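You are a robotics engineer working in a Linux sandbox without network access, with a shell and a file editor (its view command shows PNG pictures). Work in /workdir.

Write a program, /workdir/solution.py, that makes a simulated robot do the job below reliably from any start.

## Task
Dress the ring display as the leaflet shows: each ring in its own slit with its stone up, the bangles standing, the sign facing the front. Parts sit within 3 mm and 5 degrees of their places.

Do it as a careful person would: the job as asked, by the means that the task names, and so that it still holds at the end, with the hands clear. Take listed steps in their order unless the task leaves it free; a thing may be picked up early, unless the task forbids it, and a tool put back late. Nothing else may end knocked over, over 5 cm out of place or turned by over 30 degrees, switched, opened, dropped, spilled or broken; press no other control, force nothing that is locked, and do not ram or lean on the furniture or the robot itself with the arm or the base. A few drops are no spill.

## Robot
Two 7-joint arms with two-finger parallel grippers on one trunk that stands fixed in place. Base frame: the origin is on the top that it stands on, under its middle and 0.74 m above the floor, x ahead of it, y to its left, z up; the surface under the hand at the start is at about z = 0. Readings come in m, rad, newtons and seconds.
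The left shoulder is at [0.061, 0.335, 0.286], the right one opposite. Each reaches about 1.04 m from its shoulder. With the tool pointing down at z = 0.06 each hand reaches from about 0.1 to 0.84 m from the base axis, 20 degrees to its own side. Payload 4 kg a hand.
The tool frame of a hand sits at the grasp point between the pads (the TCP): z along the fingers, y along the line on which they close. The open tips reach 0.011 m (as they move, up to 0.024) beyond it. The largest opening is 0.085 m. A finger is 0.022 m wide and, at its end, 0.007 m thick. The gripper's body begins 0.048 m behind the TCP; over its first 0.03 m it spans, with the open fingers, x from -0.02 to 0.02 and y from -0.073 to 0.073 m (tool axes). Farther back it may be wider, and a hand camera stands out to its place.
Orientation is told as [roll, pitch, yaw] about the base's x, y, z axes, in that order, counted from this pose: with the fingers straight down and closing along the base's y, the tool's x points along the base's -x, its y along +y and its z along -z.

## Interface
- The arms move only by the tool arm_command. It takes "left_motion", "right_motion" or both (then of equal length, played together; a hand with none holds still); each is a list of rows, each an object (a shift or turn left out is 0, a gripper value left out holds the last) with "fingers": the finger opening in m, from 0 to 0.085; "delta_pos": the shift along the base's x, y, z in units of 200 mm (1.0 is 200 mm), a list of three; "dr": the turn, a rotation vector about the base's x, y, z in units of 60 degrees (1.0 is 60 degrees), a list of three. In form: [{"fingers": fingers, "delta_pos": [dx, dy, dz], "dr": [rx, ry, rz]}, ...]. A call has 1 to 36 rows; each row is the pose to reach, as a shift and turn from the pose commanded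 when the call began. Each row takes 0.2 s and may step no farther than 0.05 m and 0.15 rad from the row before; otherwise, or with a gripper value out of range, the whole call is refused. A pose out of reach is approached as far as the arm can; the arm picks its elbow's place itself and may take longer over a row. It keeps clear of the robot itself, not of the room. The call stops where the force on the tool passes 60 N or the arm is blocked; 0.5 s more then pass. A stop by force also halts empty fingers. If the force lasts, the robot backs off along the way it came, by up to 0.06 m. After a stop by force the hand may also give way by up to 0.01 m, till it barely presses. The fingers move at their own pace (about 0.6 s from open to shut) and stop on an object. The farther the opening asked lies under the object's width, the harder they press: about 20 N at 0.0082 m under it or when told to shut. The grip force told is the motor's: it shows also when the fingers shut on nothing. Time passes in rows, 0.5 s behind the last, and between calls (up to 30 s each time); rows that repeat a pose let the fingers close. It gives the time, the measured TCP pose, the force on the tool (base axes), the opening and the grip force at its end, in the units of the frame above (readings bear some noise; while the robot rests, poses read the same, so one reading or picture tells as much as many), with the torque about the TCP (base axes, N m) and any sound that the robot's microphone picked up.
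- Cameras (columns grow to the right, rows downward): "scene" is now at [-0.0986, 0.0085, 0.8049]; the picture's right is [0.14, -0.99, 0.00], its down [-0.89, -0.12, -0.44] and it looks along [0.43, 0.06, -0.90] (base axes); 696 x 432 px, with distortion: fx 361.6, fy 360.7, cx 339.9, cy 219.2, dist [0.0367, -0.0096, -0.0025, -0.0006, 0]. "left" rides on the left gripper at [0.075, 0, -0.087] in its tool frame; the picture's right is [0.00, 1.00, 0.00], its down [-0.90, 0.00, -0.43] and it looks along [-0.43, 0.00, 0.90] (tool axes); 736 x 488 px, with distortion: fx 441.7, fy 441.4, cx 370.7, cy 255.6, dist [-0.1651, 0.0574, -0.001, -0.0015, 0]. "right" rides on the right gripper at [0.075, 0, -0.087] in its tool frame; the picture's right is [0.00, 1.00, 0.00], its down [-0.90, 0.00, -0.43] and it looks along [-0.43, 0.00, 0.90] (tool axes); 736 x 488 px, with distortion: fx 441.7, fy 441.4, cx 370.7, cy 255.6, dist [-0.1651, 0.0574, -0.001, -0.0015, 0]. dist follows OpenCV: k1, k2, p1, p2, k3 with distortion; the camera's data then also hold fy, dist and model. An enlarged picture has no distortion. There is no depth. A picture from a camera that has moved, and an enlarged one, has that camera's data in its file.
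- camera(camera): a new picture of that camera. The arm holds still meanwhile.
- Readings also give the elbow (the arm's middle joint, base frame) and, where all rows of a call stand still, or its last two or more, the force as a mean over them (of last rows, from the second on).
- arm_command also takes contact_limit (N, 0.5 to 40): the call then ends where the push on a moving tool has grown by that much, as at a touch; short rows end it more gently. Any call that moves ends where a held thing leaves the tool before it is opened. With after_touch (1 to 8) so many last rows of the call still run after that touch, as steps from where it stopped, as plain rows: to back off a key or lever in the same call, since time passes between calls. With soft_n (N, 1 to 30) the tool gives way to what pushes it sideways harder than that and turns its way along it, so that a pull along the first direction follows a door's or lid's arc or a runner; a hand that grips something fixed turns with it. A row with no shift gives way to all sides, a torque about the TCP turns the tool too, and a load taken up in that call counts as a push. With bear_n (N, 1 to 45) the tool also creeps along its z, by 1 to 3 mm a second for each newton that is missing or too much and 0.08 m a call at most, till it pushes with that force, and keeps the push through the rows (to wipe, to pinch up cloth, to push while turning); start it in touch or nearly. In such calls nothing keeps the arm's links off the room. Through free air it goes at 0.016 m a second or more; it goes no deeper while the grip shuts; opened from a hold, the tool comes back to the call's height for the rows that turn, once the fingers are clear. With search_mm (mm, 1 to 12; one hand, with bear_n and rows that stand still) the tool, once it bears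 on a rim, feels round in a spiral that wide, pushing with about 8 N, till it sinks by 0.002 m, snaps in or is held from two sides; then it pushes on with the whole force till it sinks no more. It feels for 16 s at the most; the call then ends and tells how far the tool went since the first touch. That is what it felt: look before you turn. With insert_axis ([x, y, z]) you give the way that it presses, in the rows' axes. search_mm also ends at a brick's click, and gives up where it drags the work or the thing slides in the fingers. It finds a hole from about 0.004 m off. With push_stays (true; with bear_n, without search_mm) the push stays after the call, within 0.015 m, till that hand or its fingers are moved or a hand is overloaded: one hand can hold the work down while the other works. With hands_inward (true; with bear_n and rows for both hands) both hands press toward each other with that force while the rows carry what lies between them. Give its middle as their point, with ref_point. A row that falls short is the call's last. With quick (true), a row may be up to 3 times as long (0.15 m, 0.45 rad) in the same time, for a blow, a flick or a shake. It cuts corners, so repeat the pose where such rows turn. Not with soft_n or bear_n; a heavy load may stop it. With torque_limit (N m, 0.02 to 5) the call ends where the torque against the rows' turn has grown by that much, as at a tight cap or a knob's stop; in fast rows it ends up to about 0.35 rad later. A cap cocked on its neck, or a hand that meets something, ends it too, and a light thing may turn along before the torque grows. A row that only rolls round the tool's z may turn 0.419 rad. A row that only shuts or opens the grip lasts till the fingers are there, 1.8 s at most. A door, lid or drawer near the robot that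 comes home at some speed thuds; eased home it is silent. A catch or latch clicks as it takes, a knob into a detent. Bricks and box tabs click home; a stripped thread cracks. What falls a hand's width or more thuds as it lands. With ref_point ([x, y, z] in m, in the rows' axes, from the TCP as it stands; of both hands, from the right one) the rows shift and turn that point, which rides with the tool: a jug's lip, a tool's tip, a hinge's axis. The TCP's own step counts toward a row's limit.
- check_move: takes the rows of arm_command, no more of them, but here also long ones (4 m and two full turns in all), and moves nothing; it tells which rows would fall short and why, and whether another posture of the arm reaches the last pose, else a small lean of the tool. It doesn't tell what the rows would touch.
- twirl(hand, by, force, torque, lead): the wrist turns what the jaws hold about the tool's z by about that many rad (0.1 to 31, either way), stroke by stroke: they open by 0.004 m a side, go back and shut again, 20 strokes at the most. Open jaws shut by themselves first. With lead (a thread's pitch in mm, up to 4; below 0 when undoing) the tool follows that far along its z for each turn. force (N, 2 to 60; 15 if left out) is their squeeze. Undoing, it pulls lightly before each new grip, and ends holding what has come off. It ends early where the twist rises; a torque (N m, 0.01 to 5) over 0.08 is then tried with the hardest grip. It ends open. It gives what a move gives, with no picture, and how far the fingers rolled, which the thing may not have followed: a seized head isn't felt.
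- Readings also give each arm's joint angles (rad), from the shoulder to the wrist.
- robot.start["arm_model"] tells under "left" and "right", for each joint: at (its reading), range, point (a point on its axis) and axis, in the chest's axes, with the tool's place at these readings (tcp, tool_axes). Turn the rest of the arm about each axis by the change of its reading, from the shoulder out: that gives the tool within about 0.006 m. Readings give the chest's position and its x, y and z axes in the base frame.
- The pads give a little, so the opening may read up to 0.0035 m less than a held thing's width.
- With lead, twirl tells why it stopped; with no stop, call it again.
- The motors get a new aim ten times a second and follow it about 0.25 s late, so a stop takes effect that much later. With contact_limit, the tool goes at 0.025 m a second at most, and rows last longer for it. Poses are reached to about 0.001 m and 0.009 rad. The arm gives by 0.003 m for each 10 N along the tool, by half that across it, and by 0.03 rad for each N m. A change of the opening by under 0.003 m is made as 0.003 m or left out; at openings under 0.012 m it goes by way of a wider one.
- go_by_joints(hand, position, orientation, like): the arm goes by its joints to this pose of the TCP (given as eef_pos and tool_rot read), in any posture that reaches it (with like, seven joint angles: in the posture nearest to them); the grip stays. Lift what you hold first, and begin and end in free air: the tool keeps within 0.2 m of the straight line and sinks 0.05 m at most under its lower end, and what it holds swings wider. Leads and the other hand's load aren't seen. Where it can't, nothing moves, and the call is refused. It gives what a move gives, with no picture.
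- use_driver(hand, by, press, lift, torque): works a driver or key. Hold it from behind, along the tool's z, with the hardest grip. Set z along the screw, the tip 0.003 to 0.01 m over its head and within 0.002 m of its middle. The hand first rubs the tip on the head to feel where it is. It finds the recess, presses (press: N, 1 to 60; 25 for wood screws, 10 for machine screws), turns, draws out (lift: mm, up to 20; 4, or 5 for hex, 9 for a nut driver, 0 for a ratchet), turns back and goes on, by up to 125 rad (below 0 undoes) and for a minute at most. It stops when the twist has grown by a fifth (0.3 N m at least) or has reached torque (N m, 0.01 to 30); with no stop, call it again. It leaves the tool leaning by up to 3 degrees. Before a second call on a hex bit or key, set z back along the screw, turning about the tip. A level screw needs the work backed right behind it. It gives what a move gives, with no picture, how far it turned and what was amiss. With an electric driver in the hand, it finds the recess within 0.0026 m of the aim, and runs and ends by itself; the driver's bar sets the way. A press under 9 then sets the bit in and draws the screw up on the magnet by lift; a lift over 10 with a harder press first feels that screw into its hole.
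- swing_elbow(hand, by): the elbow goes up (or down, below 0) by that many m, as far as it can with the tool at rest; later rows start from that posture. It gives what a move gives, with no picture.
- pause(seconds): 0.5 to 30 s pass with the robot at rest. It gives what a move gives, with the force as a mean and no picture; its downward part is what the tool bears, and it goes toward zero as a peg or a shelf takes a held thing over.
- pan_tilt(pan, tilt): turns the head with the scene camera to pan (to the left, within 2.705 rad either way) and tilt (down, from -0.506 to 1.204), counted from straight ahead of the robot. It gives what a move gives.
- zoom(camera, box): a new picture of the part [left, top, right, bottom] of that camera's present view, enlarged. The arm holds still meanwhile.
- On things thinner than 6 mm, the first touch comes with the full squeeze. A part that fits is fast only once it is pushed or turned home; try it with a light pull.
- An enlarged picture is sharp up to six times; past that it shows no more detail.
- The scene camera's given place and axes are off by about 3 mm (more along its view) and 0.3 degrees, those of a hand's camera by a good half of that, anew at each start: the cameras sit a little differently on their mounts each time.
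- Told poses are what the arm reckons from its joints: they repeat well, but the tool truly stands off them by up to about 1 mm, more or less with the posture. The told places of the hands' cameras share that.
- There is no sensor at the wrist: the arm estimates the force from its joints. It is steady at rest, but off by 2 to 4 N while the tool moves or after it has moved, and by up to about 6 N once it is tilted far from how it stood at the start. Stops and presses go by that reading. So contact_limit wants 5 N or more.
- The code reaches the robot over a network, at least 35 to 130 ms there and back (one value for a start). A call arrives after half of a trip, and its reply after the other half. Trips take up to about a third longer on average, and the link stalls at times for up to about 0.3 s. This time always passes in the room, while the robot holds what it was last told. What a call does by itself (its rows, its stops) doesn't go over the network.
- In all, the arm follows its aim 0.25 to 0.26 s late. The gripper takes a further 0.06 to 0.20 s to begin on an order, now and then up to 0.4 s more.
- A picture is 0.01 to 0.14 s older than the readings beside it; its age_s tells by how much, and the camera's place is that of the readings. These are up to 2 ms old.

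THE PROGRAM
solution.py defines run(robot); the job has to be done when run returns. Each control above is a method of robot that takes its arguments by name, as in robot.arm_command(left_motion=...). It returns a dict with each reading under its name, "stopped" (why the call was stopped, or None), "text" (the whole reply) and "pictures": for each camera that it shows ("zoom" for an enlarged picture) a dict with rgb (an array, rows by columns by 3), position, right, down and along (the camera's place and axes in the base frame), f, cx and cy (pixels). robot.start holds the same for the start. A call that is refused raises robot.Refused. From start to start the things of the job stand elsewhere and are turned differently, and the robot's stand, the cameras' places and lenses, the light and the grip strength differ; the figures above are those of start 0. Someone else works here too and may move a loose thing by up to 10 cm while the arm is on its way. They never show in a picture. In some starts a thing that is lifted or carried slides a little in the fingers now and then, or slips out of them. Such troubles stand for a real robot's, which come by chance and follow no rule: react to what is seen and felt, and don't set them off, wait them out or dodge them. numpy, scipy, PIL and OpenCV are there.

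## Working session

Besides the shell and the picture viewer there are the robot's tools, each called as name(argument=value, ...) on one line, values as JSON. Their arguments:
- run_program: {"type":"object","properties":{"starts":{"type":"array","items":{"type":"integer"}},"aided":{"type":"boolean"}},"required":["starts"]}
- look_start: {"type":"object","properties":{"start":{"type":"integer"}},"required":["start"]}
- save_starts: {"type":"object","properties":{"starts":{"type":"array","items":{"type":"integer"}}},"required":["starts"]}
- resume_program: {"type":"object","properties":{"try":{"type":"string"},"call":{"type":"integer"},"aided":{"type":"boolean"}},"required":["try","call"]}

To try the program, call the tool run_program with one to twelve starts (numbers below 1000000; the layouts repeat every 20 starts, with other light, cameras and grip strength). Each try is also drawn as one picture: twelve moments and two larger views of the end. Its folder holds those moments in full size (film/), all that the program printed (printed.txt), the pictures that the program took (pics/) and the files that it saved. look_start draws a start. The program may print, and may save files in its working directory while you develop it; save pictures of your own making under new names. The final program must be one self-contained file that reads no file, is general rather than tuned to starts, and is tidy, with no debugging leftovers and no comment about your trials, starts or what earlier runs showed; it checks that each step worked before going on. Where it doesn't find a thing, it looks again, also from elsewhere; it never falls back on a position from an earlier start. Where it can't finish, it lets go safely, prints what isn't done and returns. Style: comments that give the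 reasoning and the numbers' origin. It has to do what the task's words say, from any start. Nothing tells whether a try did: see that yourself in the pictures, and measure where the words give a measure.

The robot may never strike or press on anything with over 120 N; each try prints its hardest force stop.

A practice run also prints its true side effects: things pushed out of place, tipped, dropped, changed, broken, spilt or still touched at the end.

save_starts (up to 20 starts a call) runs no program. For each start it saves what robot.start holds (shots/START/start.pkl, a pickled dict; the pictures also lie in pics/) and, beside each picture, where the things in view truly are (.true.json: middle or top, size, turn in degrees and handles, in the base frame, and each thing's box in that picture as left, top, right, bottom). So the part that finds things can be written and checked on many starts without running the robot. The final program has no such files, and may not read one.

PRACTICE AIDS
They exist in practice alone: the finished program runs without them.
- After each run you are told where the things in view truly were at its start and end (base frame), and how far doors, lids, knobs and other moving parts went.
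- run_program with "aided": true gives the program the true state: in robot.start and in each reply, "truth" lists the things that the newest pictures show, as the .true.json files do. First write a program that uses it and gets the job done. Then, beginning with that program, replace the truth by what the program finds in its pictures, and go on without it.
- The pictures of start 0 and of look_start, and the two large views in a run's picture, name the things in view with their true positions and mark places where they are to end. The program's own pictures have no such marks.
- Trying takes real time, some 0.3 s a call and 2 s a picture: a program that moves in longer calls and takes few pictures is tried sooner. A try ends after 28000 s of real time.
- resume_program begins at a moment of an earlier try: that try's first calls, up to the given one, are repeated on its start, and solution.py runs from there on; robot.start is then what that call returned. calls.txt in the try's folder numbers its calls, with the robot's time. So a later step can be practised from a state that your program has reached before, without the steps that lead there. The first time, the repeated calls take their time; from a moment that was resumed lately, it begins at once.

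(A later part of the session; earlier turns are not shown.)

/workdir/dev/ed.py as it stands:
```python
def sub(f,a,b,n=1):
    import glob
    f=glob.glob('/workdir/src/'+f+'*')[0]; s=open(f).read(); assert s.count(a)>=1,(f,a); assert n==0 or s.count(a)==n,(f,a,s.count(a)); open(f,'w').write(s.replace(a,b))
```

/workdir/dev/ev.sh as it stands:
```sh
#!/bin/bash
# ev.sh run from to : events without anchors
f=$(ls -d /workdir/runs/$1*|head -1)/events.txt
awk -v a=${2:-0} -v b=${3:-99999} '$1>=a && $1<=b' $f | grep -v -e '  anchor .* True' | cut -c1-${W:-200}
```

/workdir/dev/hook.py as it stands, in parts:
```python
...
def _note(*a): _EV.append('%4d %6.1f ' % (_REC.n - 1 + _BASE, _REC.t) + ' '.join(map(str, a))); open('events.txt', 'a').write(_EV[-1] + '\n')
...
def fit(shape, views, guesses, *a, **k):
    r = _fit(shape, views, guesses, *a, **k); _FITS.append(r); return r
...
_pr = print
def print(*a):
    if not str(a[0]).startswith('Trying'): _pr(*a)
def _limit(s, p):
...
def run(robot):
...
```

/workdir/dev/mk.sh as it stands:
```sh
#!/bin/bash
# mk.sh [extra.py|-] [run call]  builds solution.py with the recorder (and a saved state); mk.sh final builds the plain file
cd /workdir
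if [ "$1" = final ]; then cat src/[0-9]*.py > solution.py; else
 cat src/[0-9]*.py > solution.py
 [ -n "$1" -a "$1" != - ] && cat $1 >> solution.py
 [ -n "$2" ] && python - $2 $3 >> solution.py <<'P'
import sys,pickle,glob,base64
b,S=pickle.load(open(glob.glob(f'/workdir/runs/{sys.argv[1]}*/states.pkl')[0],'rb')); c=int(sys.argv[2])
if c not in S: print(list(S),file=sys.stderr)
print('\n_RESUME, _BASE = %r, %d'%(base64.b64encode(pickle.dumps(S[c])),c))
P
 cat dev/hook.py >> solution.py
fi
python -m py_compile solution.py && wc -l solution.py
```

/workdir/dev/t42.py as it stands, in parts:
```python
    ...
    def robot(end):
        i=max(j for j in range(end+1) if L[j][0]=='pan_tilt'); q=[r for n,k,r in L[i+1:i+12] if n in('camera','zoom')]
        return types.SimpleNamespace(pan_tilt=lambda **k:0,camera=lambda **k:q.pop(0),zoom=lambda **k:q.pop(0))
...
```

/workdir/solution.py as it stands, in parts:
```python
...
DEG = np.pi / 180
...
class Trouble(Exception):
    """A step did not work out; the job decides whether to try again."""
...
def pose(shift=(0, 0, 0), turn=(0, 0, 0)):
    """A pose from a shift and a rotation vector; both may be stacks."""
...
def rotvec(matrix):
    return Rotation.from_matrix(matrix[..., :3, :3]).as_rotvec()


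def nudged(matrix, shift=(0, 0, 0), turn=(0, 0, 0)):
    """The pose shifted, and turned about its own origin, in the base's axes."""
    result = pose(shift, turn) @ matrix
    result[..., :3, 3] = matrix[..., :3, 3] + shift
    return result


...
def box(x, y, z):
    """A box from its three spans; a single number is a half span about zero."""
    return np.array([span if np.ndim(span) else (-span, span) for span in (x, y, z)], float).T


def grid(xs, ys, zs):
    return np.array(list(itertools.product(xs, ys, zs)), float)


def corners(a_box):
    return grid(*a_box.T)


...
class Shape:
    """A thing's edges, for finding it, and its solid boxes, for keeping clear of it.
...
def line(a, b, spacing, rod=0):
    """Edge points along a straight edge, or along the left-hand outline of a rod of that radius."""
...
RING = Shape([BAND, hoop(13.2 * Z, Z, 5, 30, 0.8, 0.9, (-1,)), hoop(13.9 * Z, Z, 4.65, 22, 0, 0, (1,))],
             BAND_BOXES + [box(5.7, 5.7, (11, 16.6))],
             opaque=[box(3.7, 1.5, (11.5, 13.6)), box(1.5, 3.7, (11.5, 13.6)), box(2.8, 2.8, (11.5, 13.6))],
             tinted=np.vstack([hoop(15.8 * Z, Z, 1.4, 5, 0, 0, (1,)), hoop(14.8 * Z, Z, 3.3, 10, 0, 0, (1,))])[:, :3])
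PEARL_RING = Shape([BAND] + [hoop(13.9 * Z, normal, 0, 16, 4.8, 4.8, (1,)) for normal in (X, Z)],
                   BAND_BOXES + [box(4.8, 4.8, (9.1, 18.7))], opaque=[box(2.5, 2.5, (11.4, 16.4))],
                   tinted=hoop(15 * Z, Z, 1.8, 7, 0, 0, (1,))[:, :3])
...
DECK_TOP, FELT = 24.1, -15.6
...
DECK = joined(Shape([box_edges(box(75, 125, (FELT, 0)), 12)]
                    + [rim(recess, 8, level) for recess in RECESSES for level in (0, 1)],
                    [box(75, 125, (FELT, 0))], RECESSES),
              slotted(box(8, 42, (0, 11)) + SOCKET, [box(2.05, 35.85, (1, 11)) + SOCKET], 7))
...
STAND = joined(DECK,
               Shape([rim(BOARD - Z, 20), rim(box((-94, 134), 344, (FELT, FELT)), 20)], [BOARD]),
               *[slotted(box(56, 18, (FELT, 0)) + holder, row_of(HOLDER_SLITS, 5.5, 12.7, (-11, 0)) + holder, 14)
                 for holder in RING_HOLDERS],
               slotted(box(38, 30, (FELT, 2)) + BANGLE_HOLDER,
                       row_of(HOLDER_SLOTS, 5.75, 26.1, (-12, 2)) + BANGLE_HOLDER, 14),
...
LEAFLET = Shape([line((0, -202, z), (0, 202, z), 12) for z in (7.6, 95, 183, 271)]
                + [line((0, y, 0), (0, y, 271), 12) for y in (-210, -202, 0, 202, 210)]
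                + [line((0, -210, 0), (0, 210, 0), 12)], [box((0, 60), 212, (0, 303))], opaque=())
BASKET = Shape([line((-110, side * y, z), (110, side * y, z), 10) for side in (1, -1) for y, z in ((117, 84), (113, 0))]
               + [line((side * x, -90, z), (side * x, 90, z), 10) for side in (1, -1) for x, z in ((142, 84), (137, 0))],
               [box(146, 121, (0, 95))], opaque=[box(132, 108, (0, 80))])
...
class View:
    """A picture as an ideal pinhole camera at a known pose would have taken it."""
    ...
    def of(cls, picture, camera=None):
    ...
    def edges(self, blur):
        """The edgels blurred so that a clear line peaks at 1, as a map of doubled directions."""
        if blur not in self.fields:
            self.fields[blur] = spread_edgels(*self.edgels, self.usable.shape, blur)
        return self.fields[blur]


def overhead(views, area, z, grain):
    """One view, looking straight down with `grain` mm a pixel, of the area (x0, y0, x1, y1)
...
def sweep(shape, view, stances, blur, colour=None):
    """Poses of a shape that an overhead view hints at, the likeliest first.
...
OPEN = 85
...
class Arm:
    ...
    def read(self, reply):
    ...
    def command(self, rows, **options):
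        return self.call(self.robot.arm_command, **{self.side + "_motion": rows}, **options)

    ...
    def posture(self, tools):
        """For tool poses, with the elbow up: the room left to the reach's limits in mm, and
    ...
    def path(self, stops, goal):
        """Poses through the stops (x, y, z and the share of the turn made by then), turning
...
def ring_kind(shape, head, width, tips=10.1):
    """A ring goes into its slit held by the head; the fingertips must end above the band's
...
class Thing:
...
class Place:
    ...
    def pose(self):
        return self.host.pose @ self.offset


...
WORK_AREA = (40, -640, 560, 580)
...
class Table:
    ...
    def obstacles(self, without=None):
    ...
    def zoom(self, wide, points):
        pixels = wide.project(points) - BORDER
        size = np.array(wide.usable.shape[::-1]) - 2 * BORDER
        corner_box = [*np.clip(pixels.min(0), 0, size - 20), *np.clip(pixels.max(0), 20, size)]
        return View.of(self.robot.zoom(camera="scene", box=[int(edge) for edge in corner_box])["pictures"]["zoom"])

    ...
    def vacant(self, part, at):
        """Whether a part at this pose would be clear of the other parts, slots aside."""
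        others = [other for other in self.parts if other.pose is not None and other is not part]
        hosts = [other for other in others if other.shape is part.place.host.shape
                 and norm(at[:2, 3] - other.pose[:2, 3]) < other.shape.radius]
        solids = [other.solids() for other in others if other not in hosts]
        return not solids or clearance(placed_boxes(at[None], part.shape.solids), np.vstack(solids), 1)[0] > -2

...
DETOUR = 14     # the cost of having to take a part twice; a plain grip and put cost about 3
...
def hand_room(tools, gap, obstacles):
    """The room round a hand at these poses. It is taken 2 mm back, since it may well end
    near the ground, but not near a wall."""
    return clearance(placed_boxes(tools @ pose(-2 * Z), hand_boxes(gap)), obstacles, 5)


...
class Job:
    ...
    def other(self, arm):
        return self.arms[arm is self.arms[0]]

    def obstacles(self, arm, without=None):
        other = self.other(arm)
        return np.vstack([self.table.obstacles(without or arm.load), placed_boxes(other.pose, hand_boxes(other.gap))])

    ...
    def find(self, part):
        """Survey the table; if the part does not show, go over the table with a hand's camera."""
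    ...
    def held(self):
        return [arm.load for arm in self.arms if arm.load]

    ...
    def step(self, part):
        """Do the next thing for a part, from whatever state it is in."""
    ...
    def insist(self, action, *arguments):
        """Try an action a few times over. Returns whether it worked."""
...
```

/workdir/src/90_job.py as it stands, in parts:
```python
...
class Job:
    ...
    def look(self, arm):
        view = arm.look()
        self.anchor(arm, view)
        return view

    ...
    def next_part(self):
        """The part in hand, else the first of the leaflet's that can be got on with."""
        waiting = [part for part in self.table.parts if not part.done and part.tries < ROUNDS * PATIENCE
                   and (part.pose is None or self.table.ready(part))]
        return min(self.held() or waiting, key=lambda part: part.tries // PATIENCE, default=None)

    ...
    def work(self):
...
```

```bash
cd /workdir; cat > /tmp/e2.py <<'E'
import sys; sys.path.insert(0,'dev')
from ed import sub
sub('60','''def ring_kind(shape, head, width, tips=10.1):''','''def ring_kind(shape, head, width, tips):''')
sub('60','RINGS, PEARL_RINGS = ring_kind(RING, 13.3, 12.4), ring_kind(PEARL_RING, 13.9, 10)',
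 '''RINGS = ring_kind(RING, 13.3, 12.4, 10.1)
# A pearl is squeezed out unless the fingertips reach 3 past its middle; the shoulders are at 9.
PEARL_RINGS = ring_kind(PEARL_RING, 13.9, 10, 9.7)''')
# refusals
sub('00','''    """A step did not work out; the job decides whether to try again."""
''','''    """A step did not work out; the job decides whether to try again."""


class Controls:
    """The robot's controls, with a refusal raised as trouble like any other."""

    def __init__(self, robot):
        self.robot, self.start = robot, robot.start

    def __getattr__(self, name):
        def control(**arguments):
            try:
                return getattr(self.robot, name)(**arguments)
            except self.robot.Refused as refusal:
                raise Trouble(f"{name} was refused: {refusal}") from None

        return control
''')
sub('50','''        try:
            reply = control(**arguments)
        except self.robot.Refused as refusal:
            raise Trouble(f"the {self.side} arm refused: {refusal}") from None
''','''        reply = control(**arguments)
''')
sub('50','with suppress(self.robot.Refused):','with suppress(Trouble):')
sub('50','''        self.command([{"fingers": float(np.clip(gap, 0, OPEN)) / 1000} for gap in gaps])
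''','''        if self.command([{"fingers": float(np.clip(gap, 0, OPEN)) / 1000} for gap in gaps]):
            self.aim = self.pose    # After a stop the arm may have backed off.
''')
sub('50','''                share = 0 if touch else 0.25
                self.aim = nudged(leg[-1], share * (self.pose - leg[-1])[:3, 3], share * rotvec(self.pose @ inv(leg[-1])))
''','''                share, end = 0 if touch else 0.25, leg[-1]
                self.aim = nudged(end, share * (self.pose - end)[:3, 3], share * rotvec(self.pose @ inv(end)))
''')
sub('90','''            was_held = bool(self.held())
            try:
                self.step(part)
            except Trouble as trouble:
                print(f"Trying again: {trouble}.")
                part.tries += 1
''','''            was_held = bool(self.held())
            if not worked(self.step, part):
                part.tries += 1
''')
sub('90','''    def insist(self, action, *arguments):
        """Try an action a few times over. Returns whether it worked."""
        for _ in range(4):
            try:
                action(*arguments)
                return True
            except Trouble as trouble:
                print(f"Trying again: {trouble}.")
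        return False
''','''    def insist(self, action, *arguments):
        """Try an action a few times over. Returns whether it worked."""
        return any(worked(action, *arguments) for _ in range(4))
''')
sub('90','''class Job:
''','''def worked(action, *arguments):
    """Try an action. A picture with nothing to make out in it may end in a ValueError."""
    try:
        action(*arguments)
    except (Trouble, ValueError) as trouble:
        print(f"Setback: {trouble}.")
        return False
    return True


class Job:
''')
sub('90','Job(robot).run()','Job(Controls(robot)).run()')
sub('90','''        if mistaken or found.quality < kind.least or found.coverage < 0.15:
''','''        # Sunk in its recess, a host shows fewer clear edges.
        least = kind.least * (0.8 if seats and not kind.homes else 1)
        if mistaken or found.quality < least or found.coverage < 0.15:
''')
sub('90','''        if hand_room(tool[None], gap, self.obstacles(arm, part))[0] < 0.3 - part.daring or arm.posture(tool[None])[0] < -8:
''','''        room, reach = hand_room(tool[None], gap, self.obstacles(arm, part))[0], arm.posture(tool[None])[0]
        if room < 0.3 - part.daring or reach < -8:
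''')
# survey from elsewhere
sub('70','''    def survey(self):
        """Look over the table with the scene camera: check what is known, find what is not."""
        self.robot.pan_tilt(pan=0., tilt=1.2)
        wide = View.of(self.robot.camera(camera="scene")["pictures"]["scene"])
        xs, ys = np.linspace(*WORK_AREA[::2], 3), np.linspace(*WORK_AREA[1::2], 5)
        tiles = [self.zoom(wide, corners(box((x0 - 12, x1 + 12), (y0 - 12, y1 + 12), (20, 20))))
                 for x0, x1 in zip(xs, xs[1:]) for y0, y1 in zip(ys, ys[1:])]
        view = overhead(tiles, WORK_AREA, 20, 0.7)
        guesses = sweep(DECK, view, pose(DECK_TOP * Z, np.arange(-45, 46, 5)[:, None] * DEG * Z), 8)[:3]
        guesses += [self.stand.pose] * (self.stand.pose is not None)
        known = [part for part in self.parts if part.pose is not None]
        found = fit(STAND, [view], guesses, 5, DEG, known) if guesses else None
        if found is None or found.quality < 0.45:
            raise Trouble("the deck is not to be seen")
''','''    def overview(self):
        """The scene camera's wide view, an overhead one made of its enlargements, and the stand's fit to that."""
        xs, ys = np.linspace(*WORK_AREA[::2], 3), np.linspace(*WORK_AREA[1::2], 5)
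        for pan in (0., 0.3, -0.3):
            self.robot.pan_tilt(pan=pan, tilt=1.2)
            wide = View.of(self.robot.camera(camera="scene")["pictures"]["scene"])
            tiles = [self.zoom(wide, corners(box((x0 - 12, x1 + 12), (y0 - 12, y1 + 12), (20, 20))))
                     for x0, x1 in zip(xs, xs[1:]) for y0, y1 in zip(ys, ys[1:])]
            view = overhead(tiles, WORK_AREA, 20, 0.7)
            guesses = sweep(DECK, view, pose(DECK_TOP * Z, np.arange(-45, 46, 5)[:, None] * DEG * Z), 8)[:3]
            guesses += [self.stand.pose] * (self.stand.pose is not None)
            known = [part for part in self.parts if part.pose is not None]
            if guesses and (found := fit(STAND, [view], guesses, 5, DEG, known)).quality > 0.45:
                return wide, view, found
        raise Trouble("the deck is not to be seen")

    def survey(self):
        """Look over the table with the scene camera: check what is known, find what is not."""
        wide, view, found = self.overview()
''')
# long lines
sub('20','''(-2, 13)), 6, True, grid((-29, 0, 29), (-18, 0, 18), [13]))''','''(-2, 13)), 6, True,
                grid((-29, 0, 29), (-18, 0, 18), [13]))''')
sub('20','''BASKET = Shape([line((-110, side * y, z), (110, side * y, z), 10) for side in (1, -1) for y, z in ((117, 84), (113, 0))]
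               + [line((side * x, -90, z), (side * x, 90, z), 10) for side in (1, -1) for x, z in ((142, 84), (137, 0))],
''','''BASKET = Shape([line((-110, y, z), (110, y, z), 10) for y, z in ((117, 84), (113, 0), (-117, 84), (-113, 0))]
               + [line((x, -90, z), (x, 90, z), 10) for x, z in ((142, 84), (137, 0), (-142, 84), (-137, 0))],
''')
sub('60','''           "gold": (0.87, 0.79, 0.66), "silver": (0.83, 0.82, 0.86),
           "frame": (0.78, 0.82, 0.92), "pad": (0.79, 0.81, 0.89), "block": (0.97, 0.9, 1.01), "sign": (0.9, 0.85, 0.96)}''',
'''           "gold": (0.87, 0.79, 0.66), "silver": (0.83, 0.82, 0.86), "sign": (0.9, 0.85, 0.96),
           "frame": (0.78, 0.82, 0.92), "pad": (0.79, 0.81, 0.89), "block": (0.97, 0.9, 1.01)}''')
sub('70','''FIXED = [box((-200, 900), 900, (-50, 0)), box((-70, 35), 40, (0, 900))] + [
    part + (60, y, 0) for y in (-330, 330) for part in (box(53, 27, (0, 345)), box(40, 40, (0, 345)), box(27, 53, (0, 345)))]''',
'''FIXED = [box((-200, 900), 900, (-50, 0)), box((-70, 35), 40, (0, 900))] + [
    box(*halves, (0, 345)) + (60, y, 0) for y in (-330, 330) for halves in ((53, 27), (40, 40), (27, 53))]''')
sub('70','''        self.stand, self.leaflet, self.basket = Thing("stand", STAND), Thing("leaflet", LEAFLET), Thing("basket", BASKET)
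''','''        self.stand = Thing("stand", STAND)
        self.leaflet, self.basket = Thing("leaflet", LEAFLET), Thing("basket", BASKET)
''')
sub('80','''        return slots + [Place(stand, spot, cost=2 * DETOUR) for spot in spots if self.table.vacant(part, stand.pose @ spot)]''',
'''        return slots + [Place(stand, spot, cost=2 * DETOUR) for spot in spots
                        if self.table.vacant(part, stand.pose @ spot)]''')
E
python /tmp/e2.py; sed -i "s/startswith('Trying')/startswith('Setback')/" dev/hook.py; python - <<'E'
s=open('/workdir/dev/hook.py').read()
s=s.replace("    if not str(a[0]).startswith('Setback'): _pr(*a)","    if not str(a[0]).startswith('Setback'): _pr(*a)\n    elif _tb.format_exc().rstrip().split('\\n')[-1].find('Trouble') < 0: _pr(*a); _note(_tb.format_exc())")
open('/workdir/dev/hook.py','w').write(s)
E
dev/mk.sh -; python -m pyflakes solution.py 2>/dev/null | head; cd dev; python t42.py 026_start58 626 sign | head -3; W=120 ./ev.sh 026_start58 560 580 | grep PUT
```

```text
2089 solution.py
t 6.5
sign [342.85 245.01  45.44   0.39  -1.42  -0.85]
   0.57 q0.75 c0.75 v1.00 m0.91 [343. 245.  45.   0.  -1.  -1.]
 569  702.2 PUT sign (385.5 37.2 82.0|0.2 5.2 -0.1) right w3 c0.0 C0 tool (389.5 37.0 125.9|-5.2 0.3 -90.1) -> (318.1 -7
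 579  711.8 PUT sign (317.8 -71.4 84.2|-0.1 0.2 -0.1) right w3 c0.0 C0 tool (317.6 -72.0 128.4|0.1 -1.5 -90.6) -> (317.8
```

```bash
cd /workdir; dev/mk.sh - 026_start58 579; sed -n '578,582p' runs/026_start58/calls.txt | cut -c1-150
```

```text
2091 solution.py
578 710.6 s arm_command
579 711.8 s arm_command
580 711.9 s check_move
581 712.6 s arm_command
582 713.7 s pause
```

resume_program(try="runs/026_start58", call=579, aided=true)

```text
start 58: the program ran to its end; ended at 746 s after 41 calls; force stops 0; side effects: none; picture: runs/027_start58/film.png
truly, at the start (base frame, m): empty ring frame middle [0.23, 0.19, 0.019], turned -90.0 degrees; slotted ring pad middle [0.422, -0.079, 0.015], turned -174.0 degrees; empty ring frame middle [0.208, 0.301, 0.019], turned -170.0 degrees; slotted ring pad middle [0.323, 0.318, 0.018], turned 125.0 degrees; white pearl cocktail ring middle [0.219, -0.25, 0.03], turned -90.0 degrees; pink cocktail ring middle [0.191, -0.185, 0.029], turned -90.0 degrees; red cocktail ring middle [0.275, -0.25, 0.029], turned -90.0 degrees; orange cocktail ring middle [0.247, -0.185, 0.029], turned -90.0 degrees; blue cocktail ring middle [0.191, -0.25, 0.029], turned -90.0 degrees; green cocktail ring middle [0.275, -0.185, 0.029], turned -90.0 degrees; purple cocktail ring middle [0.247, -0.25, 0.029], turned -90.0 degrees; black cocktail ring middle [0.219, -0.185, 0.029], turned -90.0 degrees; slotted bangle block middle [0.386, -0.311, 0.022], turned 159.0 degrees; round gold display bangle middle [0.369, -0.205, 0.045], turned -90.0 degrees; round silver display bangle middle [0.331, -0.205, 0.045], turned -90.0 degrees; new season sign middle [0.385, 0.04, 0.047], turned -90.0 degrees
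truly, at the end (base frame, m): empty ring frame middle [0.254, 0.084, 0.03], turned -90.0 degrees; slotted ring pad middle [0.255, 0.016, 0.033], turned 90.0 degrees; empty ring frame middle [0.254, 0.016, 0.03], turned 90.0 degrees; slotted ring pad middle [0.254, 0.084, 0.033], turned 90.0 degrees; white pearl cocktail ring middle [0.286, 0.084, 0.047], turned 90.0 degrees; pink cocktail ring middle [0.265, 0.084, 0.046], turned 91.0 degrees; red cocktail ring middle [0.244, 0.084, 0.046], turned 91.0 degrees; orange cocktail ring middle [0.222, 0.084, 0.046], turned -90.0 degrees; blue cocktail ring middle [0.286, 0.016, 0.046], turned -91.0 degrees; green cocktail ring middle [0.265, 0.016, 0.046], turned -90.0 degrees; purple cocktail ring middle [0.244, 0.016, 0.046], turned -89.0 degrees; black cocktail ring middle [0.223, 0.016, 0.046], turned 90.0 degrees; slotted bangle block middle [0.255, -0.068, 0.033], turned 90.0 degrees; round gold display bangle middle [0.239, -0.068, 0.064], turned -91.0 degrees; round silver display bangle middle [0.271, -0.068, 0.064], turned -91.0 degrees; new season sign middle [0.321, -0.068, 0.064], turned -90.0 degrees
The display is dressed.
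```

```bash
cd /workdir; W=190 dev/ev.sh 027_start58
```

```text
 582    0.0 PUT sign (318.3 -71.1 84.4|-0.2 0.2 -0.1) right w3 c0.0 C0 tool (318.1 -71.7 128.6|0.1 -1.5 -90.6) -> (317.8 -71.6 106.7|0.3 -1.3 -90.7) 
 589  717.2   load d (0.0 0.5 -0.5|0.2 -0.1 -0.1) *q0.46 c0.34 s0.05 / q0.48 c0.36 s0.06 off (0.2 0.9 20.8|0.0 0.0 -0.0)T [320 -69  76] tilt 2
 590  719.0   touch F [-0.8  1.3  1.5] off (0.3 0.9 18.0|0.0 0.0 -0.0)
 593  723.0   touch F [-2.3 -0.6  2.1] off (5.4 -0.1 20.0|0.0 0.0 -0.0)
 594  724.4 TROUBLE the sign did not go in
 594  724.4 PUT sign (323.1 -70.7 90.5|0.0 0.0 -0.2) right w3 c0.0 C0 tool (322.8 -71.9 145.2|0.1 -1.5 -90.6) -> (317.8 -72.0 117.3|0.1 -1.5 -90.6) 
 601  728.5   load d (0.2 -1.8 1.2|-1.6 -0.2 0.0) *q0.60 c0.39 s0.11 / q0.60 c0.35 s0.11 off (0.4 -1.3 22.8|-1.5 -0.1 -0.0)T [320 -69  86] tilt 2
 603  733.1   touch F [-0.2  0.   1.7] off (0.1 -0.3 0.4|-0.1 -0.1 -0.0)
 603  733.1   release off (0.1 -0.3 0.4|-0.1 -0.1 -0.0) F [-0.2  0.   1.7]
 607  737.3   see sign (319.5 -71.1 62.6|-0.0 2.5 -0.6) q0.55 c0.50 s0.12 / *q0.55 c0.49 s0.11 m0.73 DONE off (1.4 -0.3 -0.0|-0.0 2.5 -0.4) T [321 -68  64] tilt 2
 620  745.6 SURVEY (266.3 -2.7 24.1|0.0 0.0 -0.2) 
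 620  745.6 END real 51 cpu 5
```

```bash
cd /workdir; cat > /tmp/e3.py <<'E'
import sys; sys.path.insert(0,'dev')
from ed import sub
sub('90','''    def work(self):
        while part := self.next_part():
            was_held = bool(self.held())
''','''    def work(self):
        sign = latest = self.table.parts[-1]
        while part := self.next_part():
            was_held, latest = bool(self.held()), part
''')
sub('90','''            self.fumbles = self.fumbles + 1 if was_held and self.held() else 0
''','''            self.fumbles = self.fumbles + 1 if was_held and self.held() else 0
        if latest is not sign:
            sign.done = False   # It may have crept meanwhile, so it gets another look.
''')
sub('90','''            for _ in range(4):
                self.work()''','''            for _ in range(8):
                self.work()''')
E
python /tmp/e3.py; dev/mk.sh -
```

```text
2092 solution.py
```

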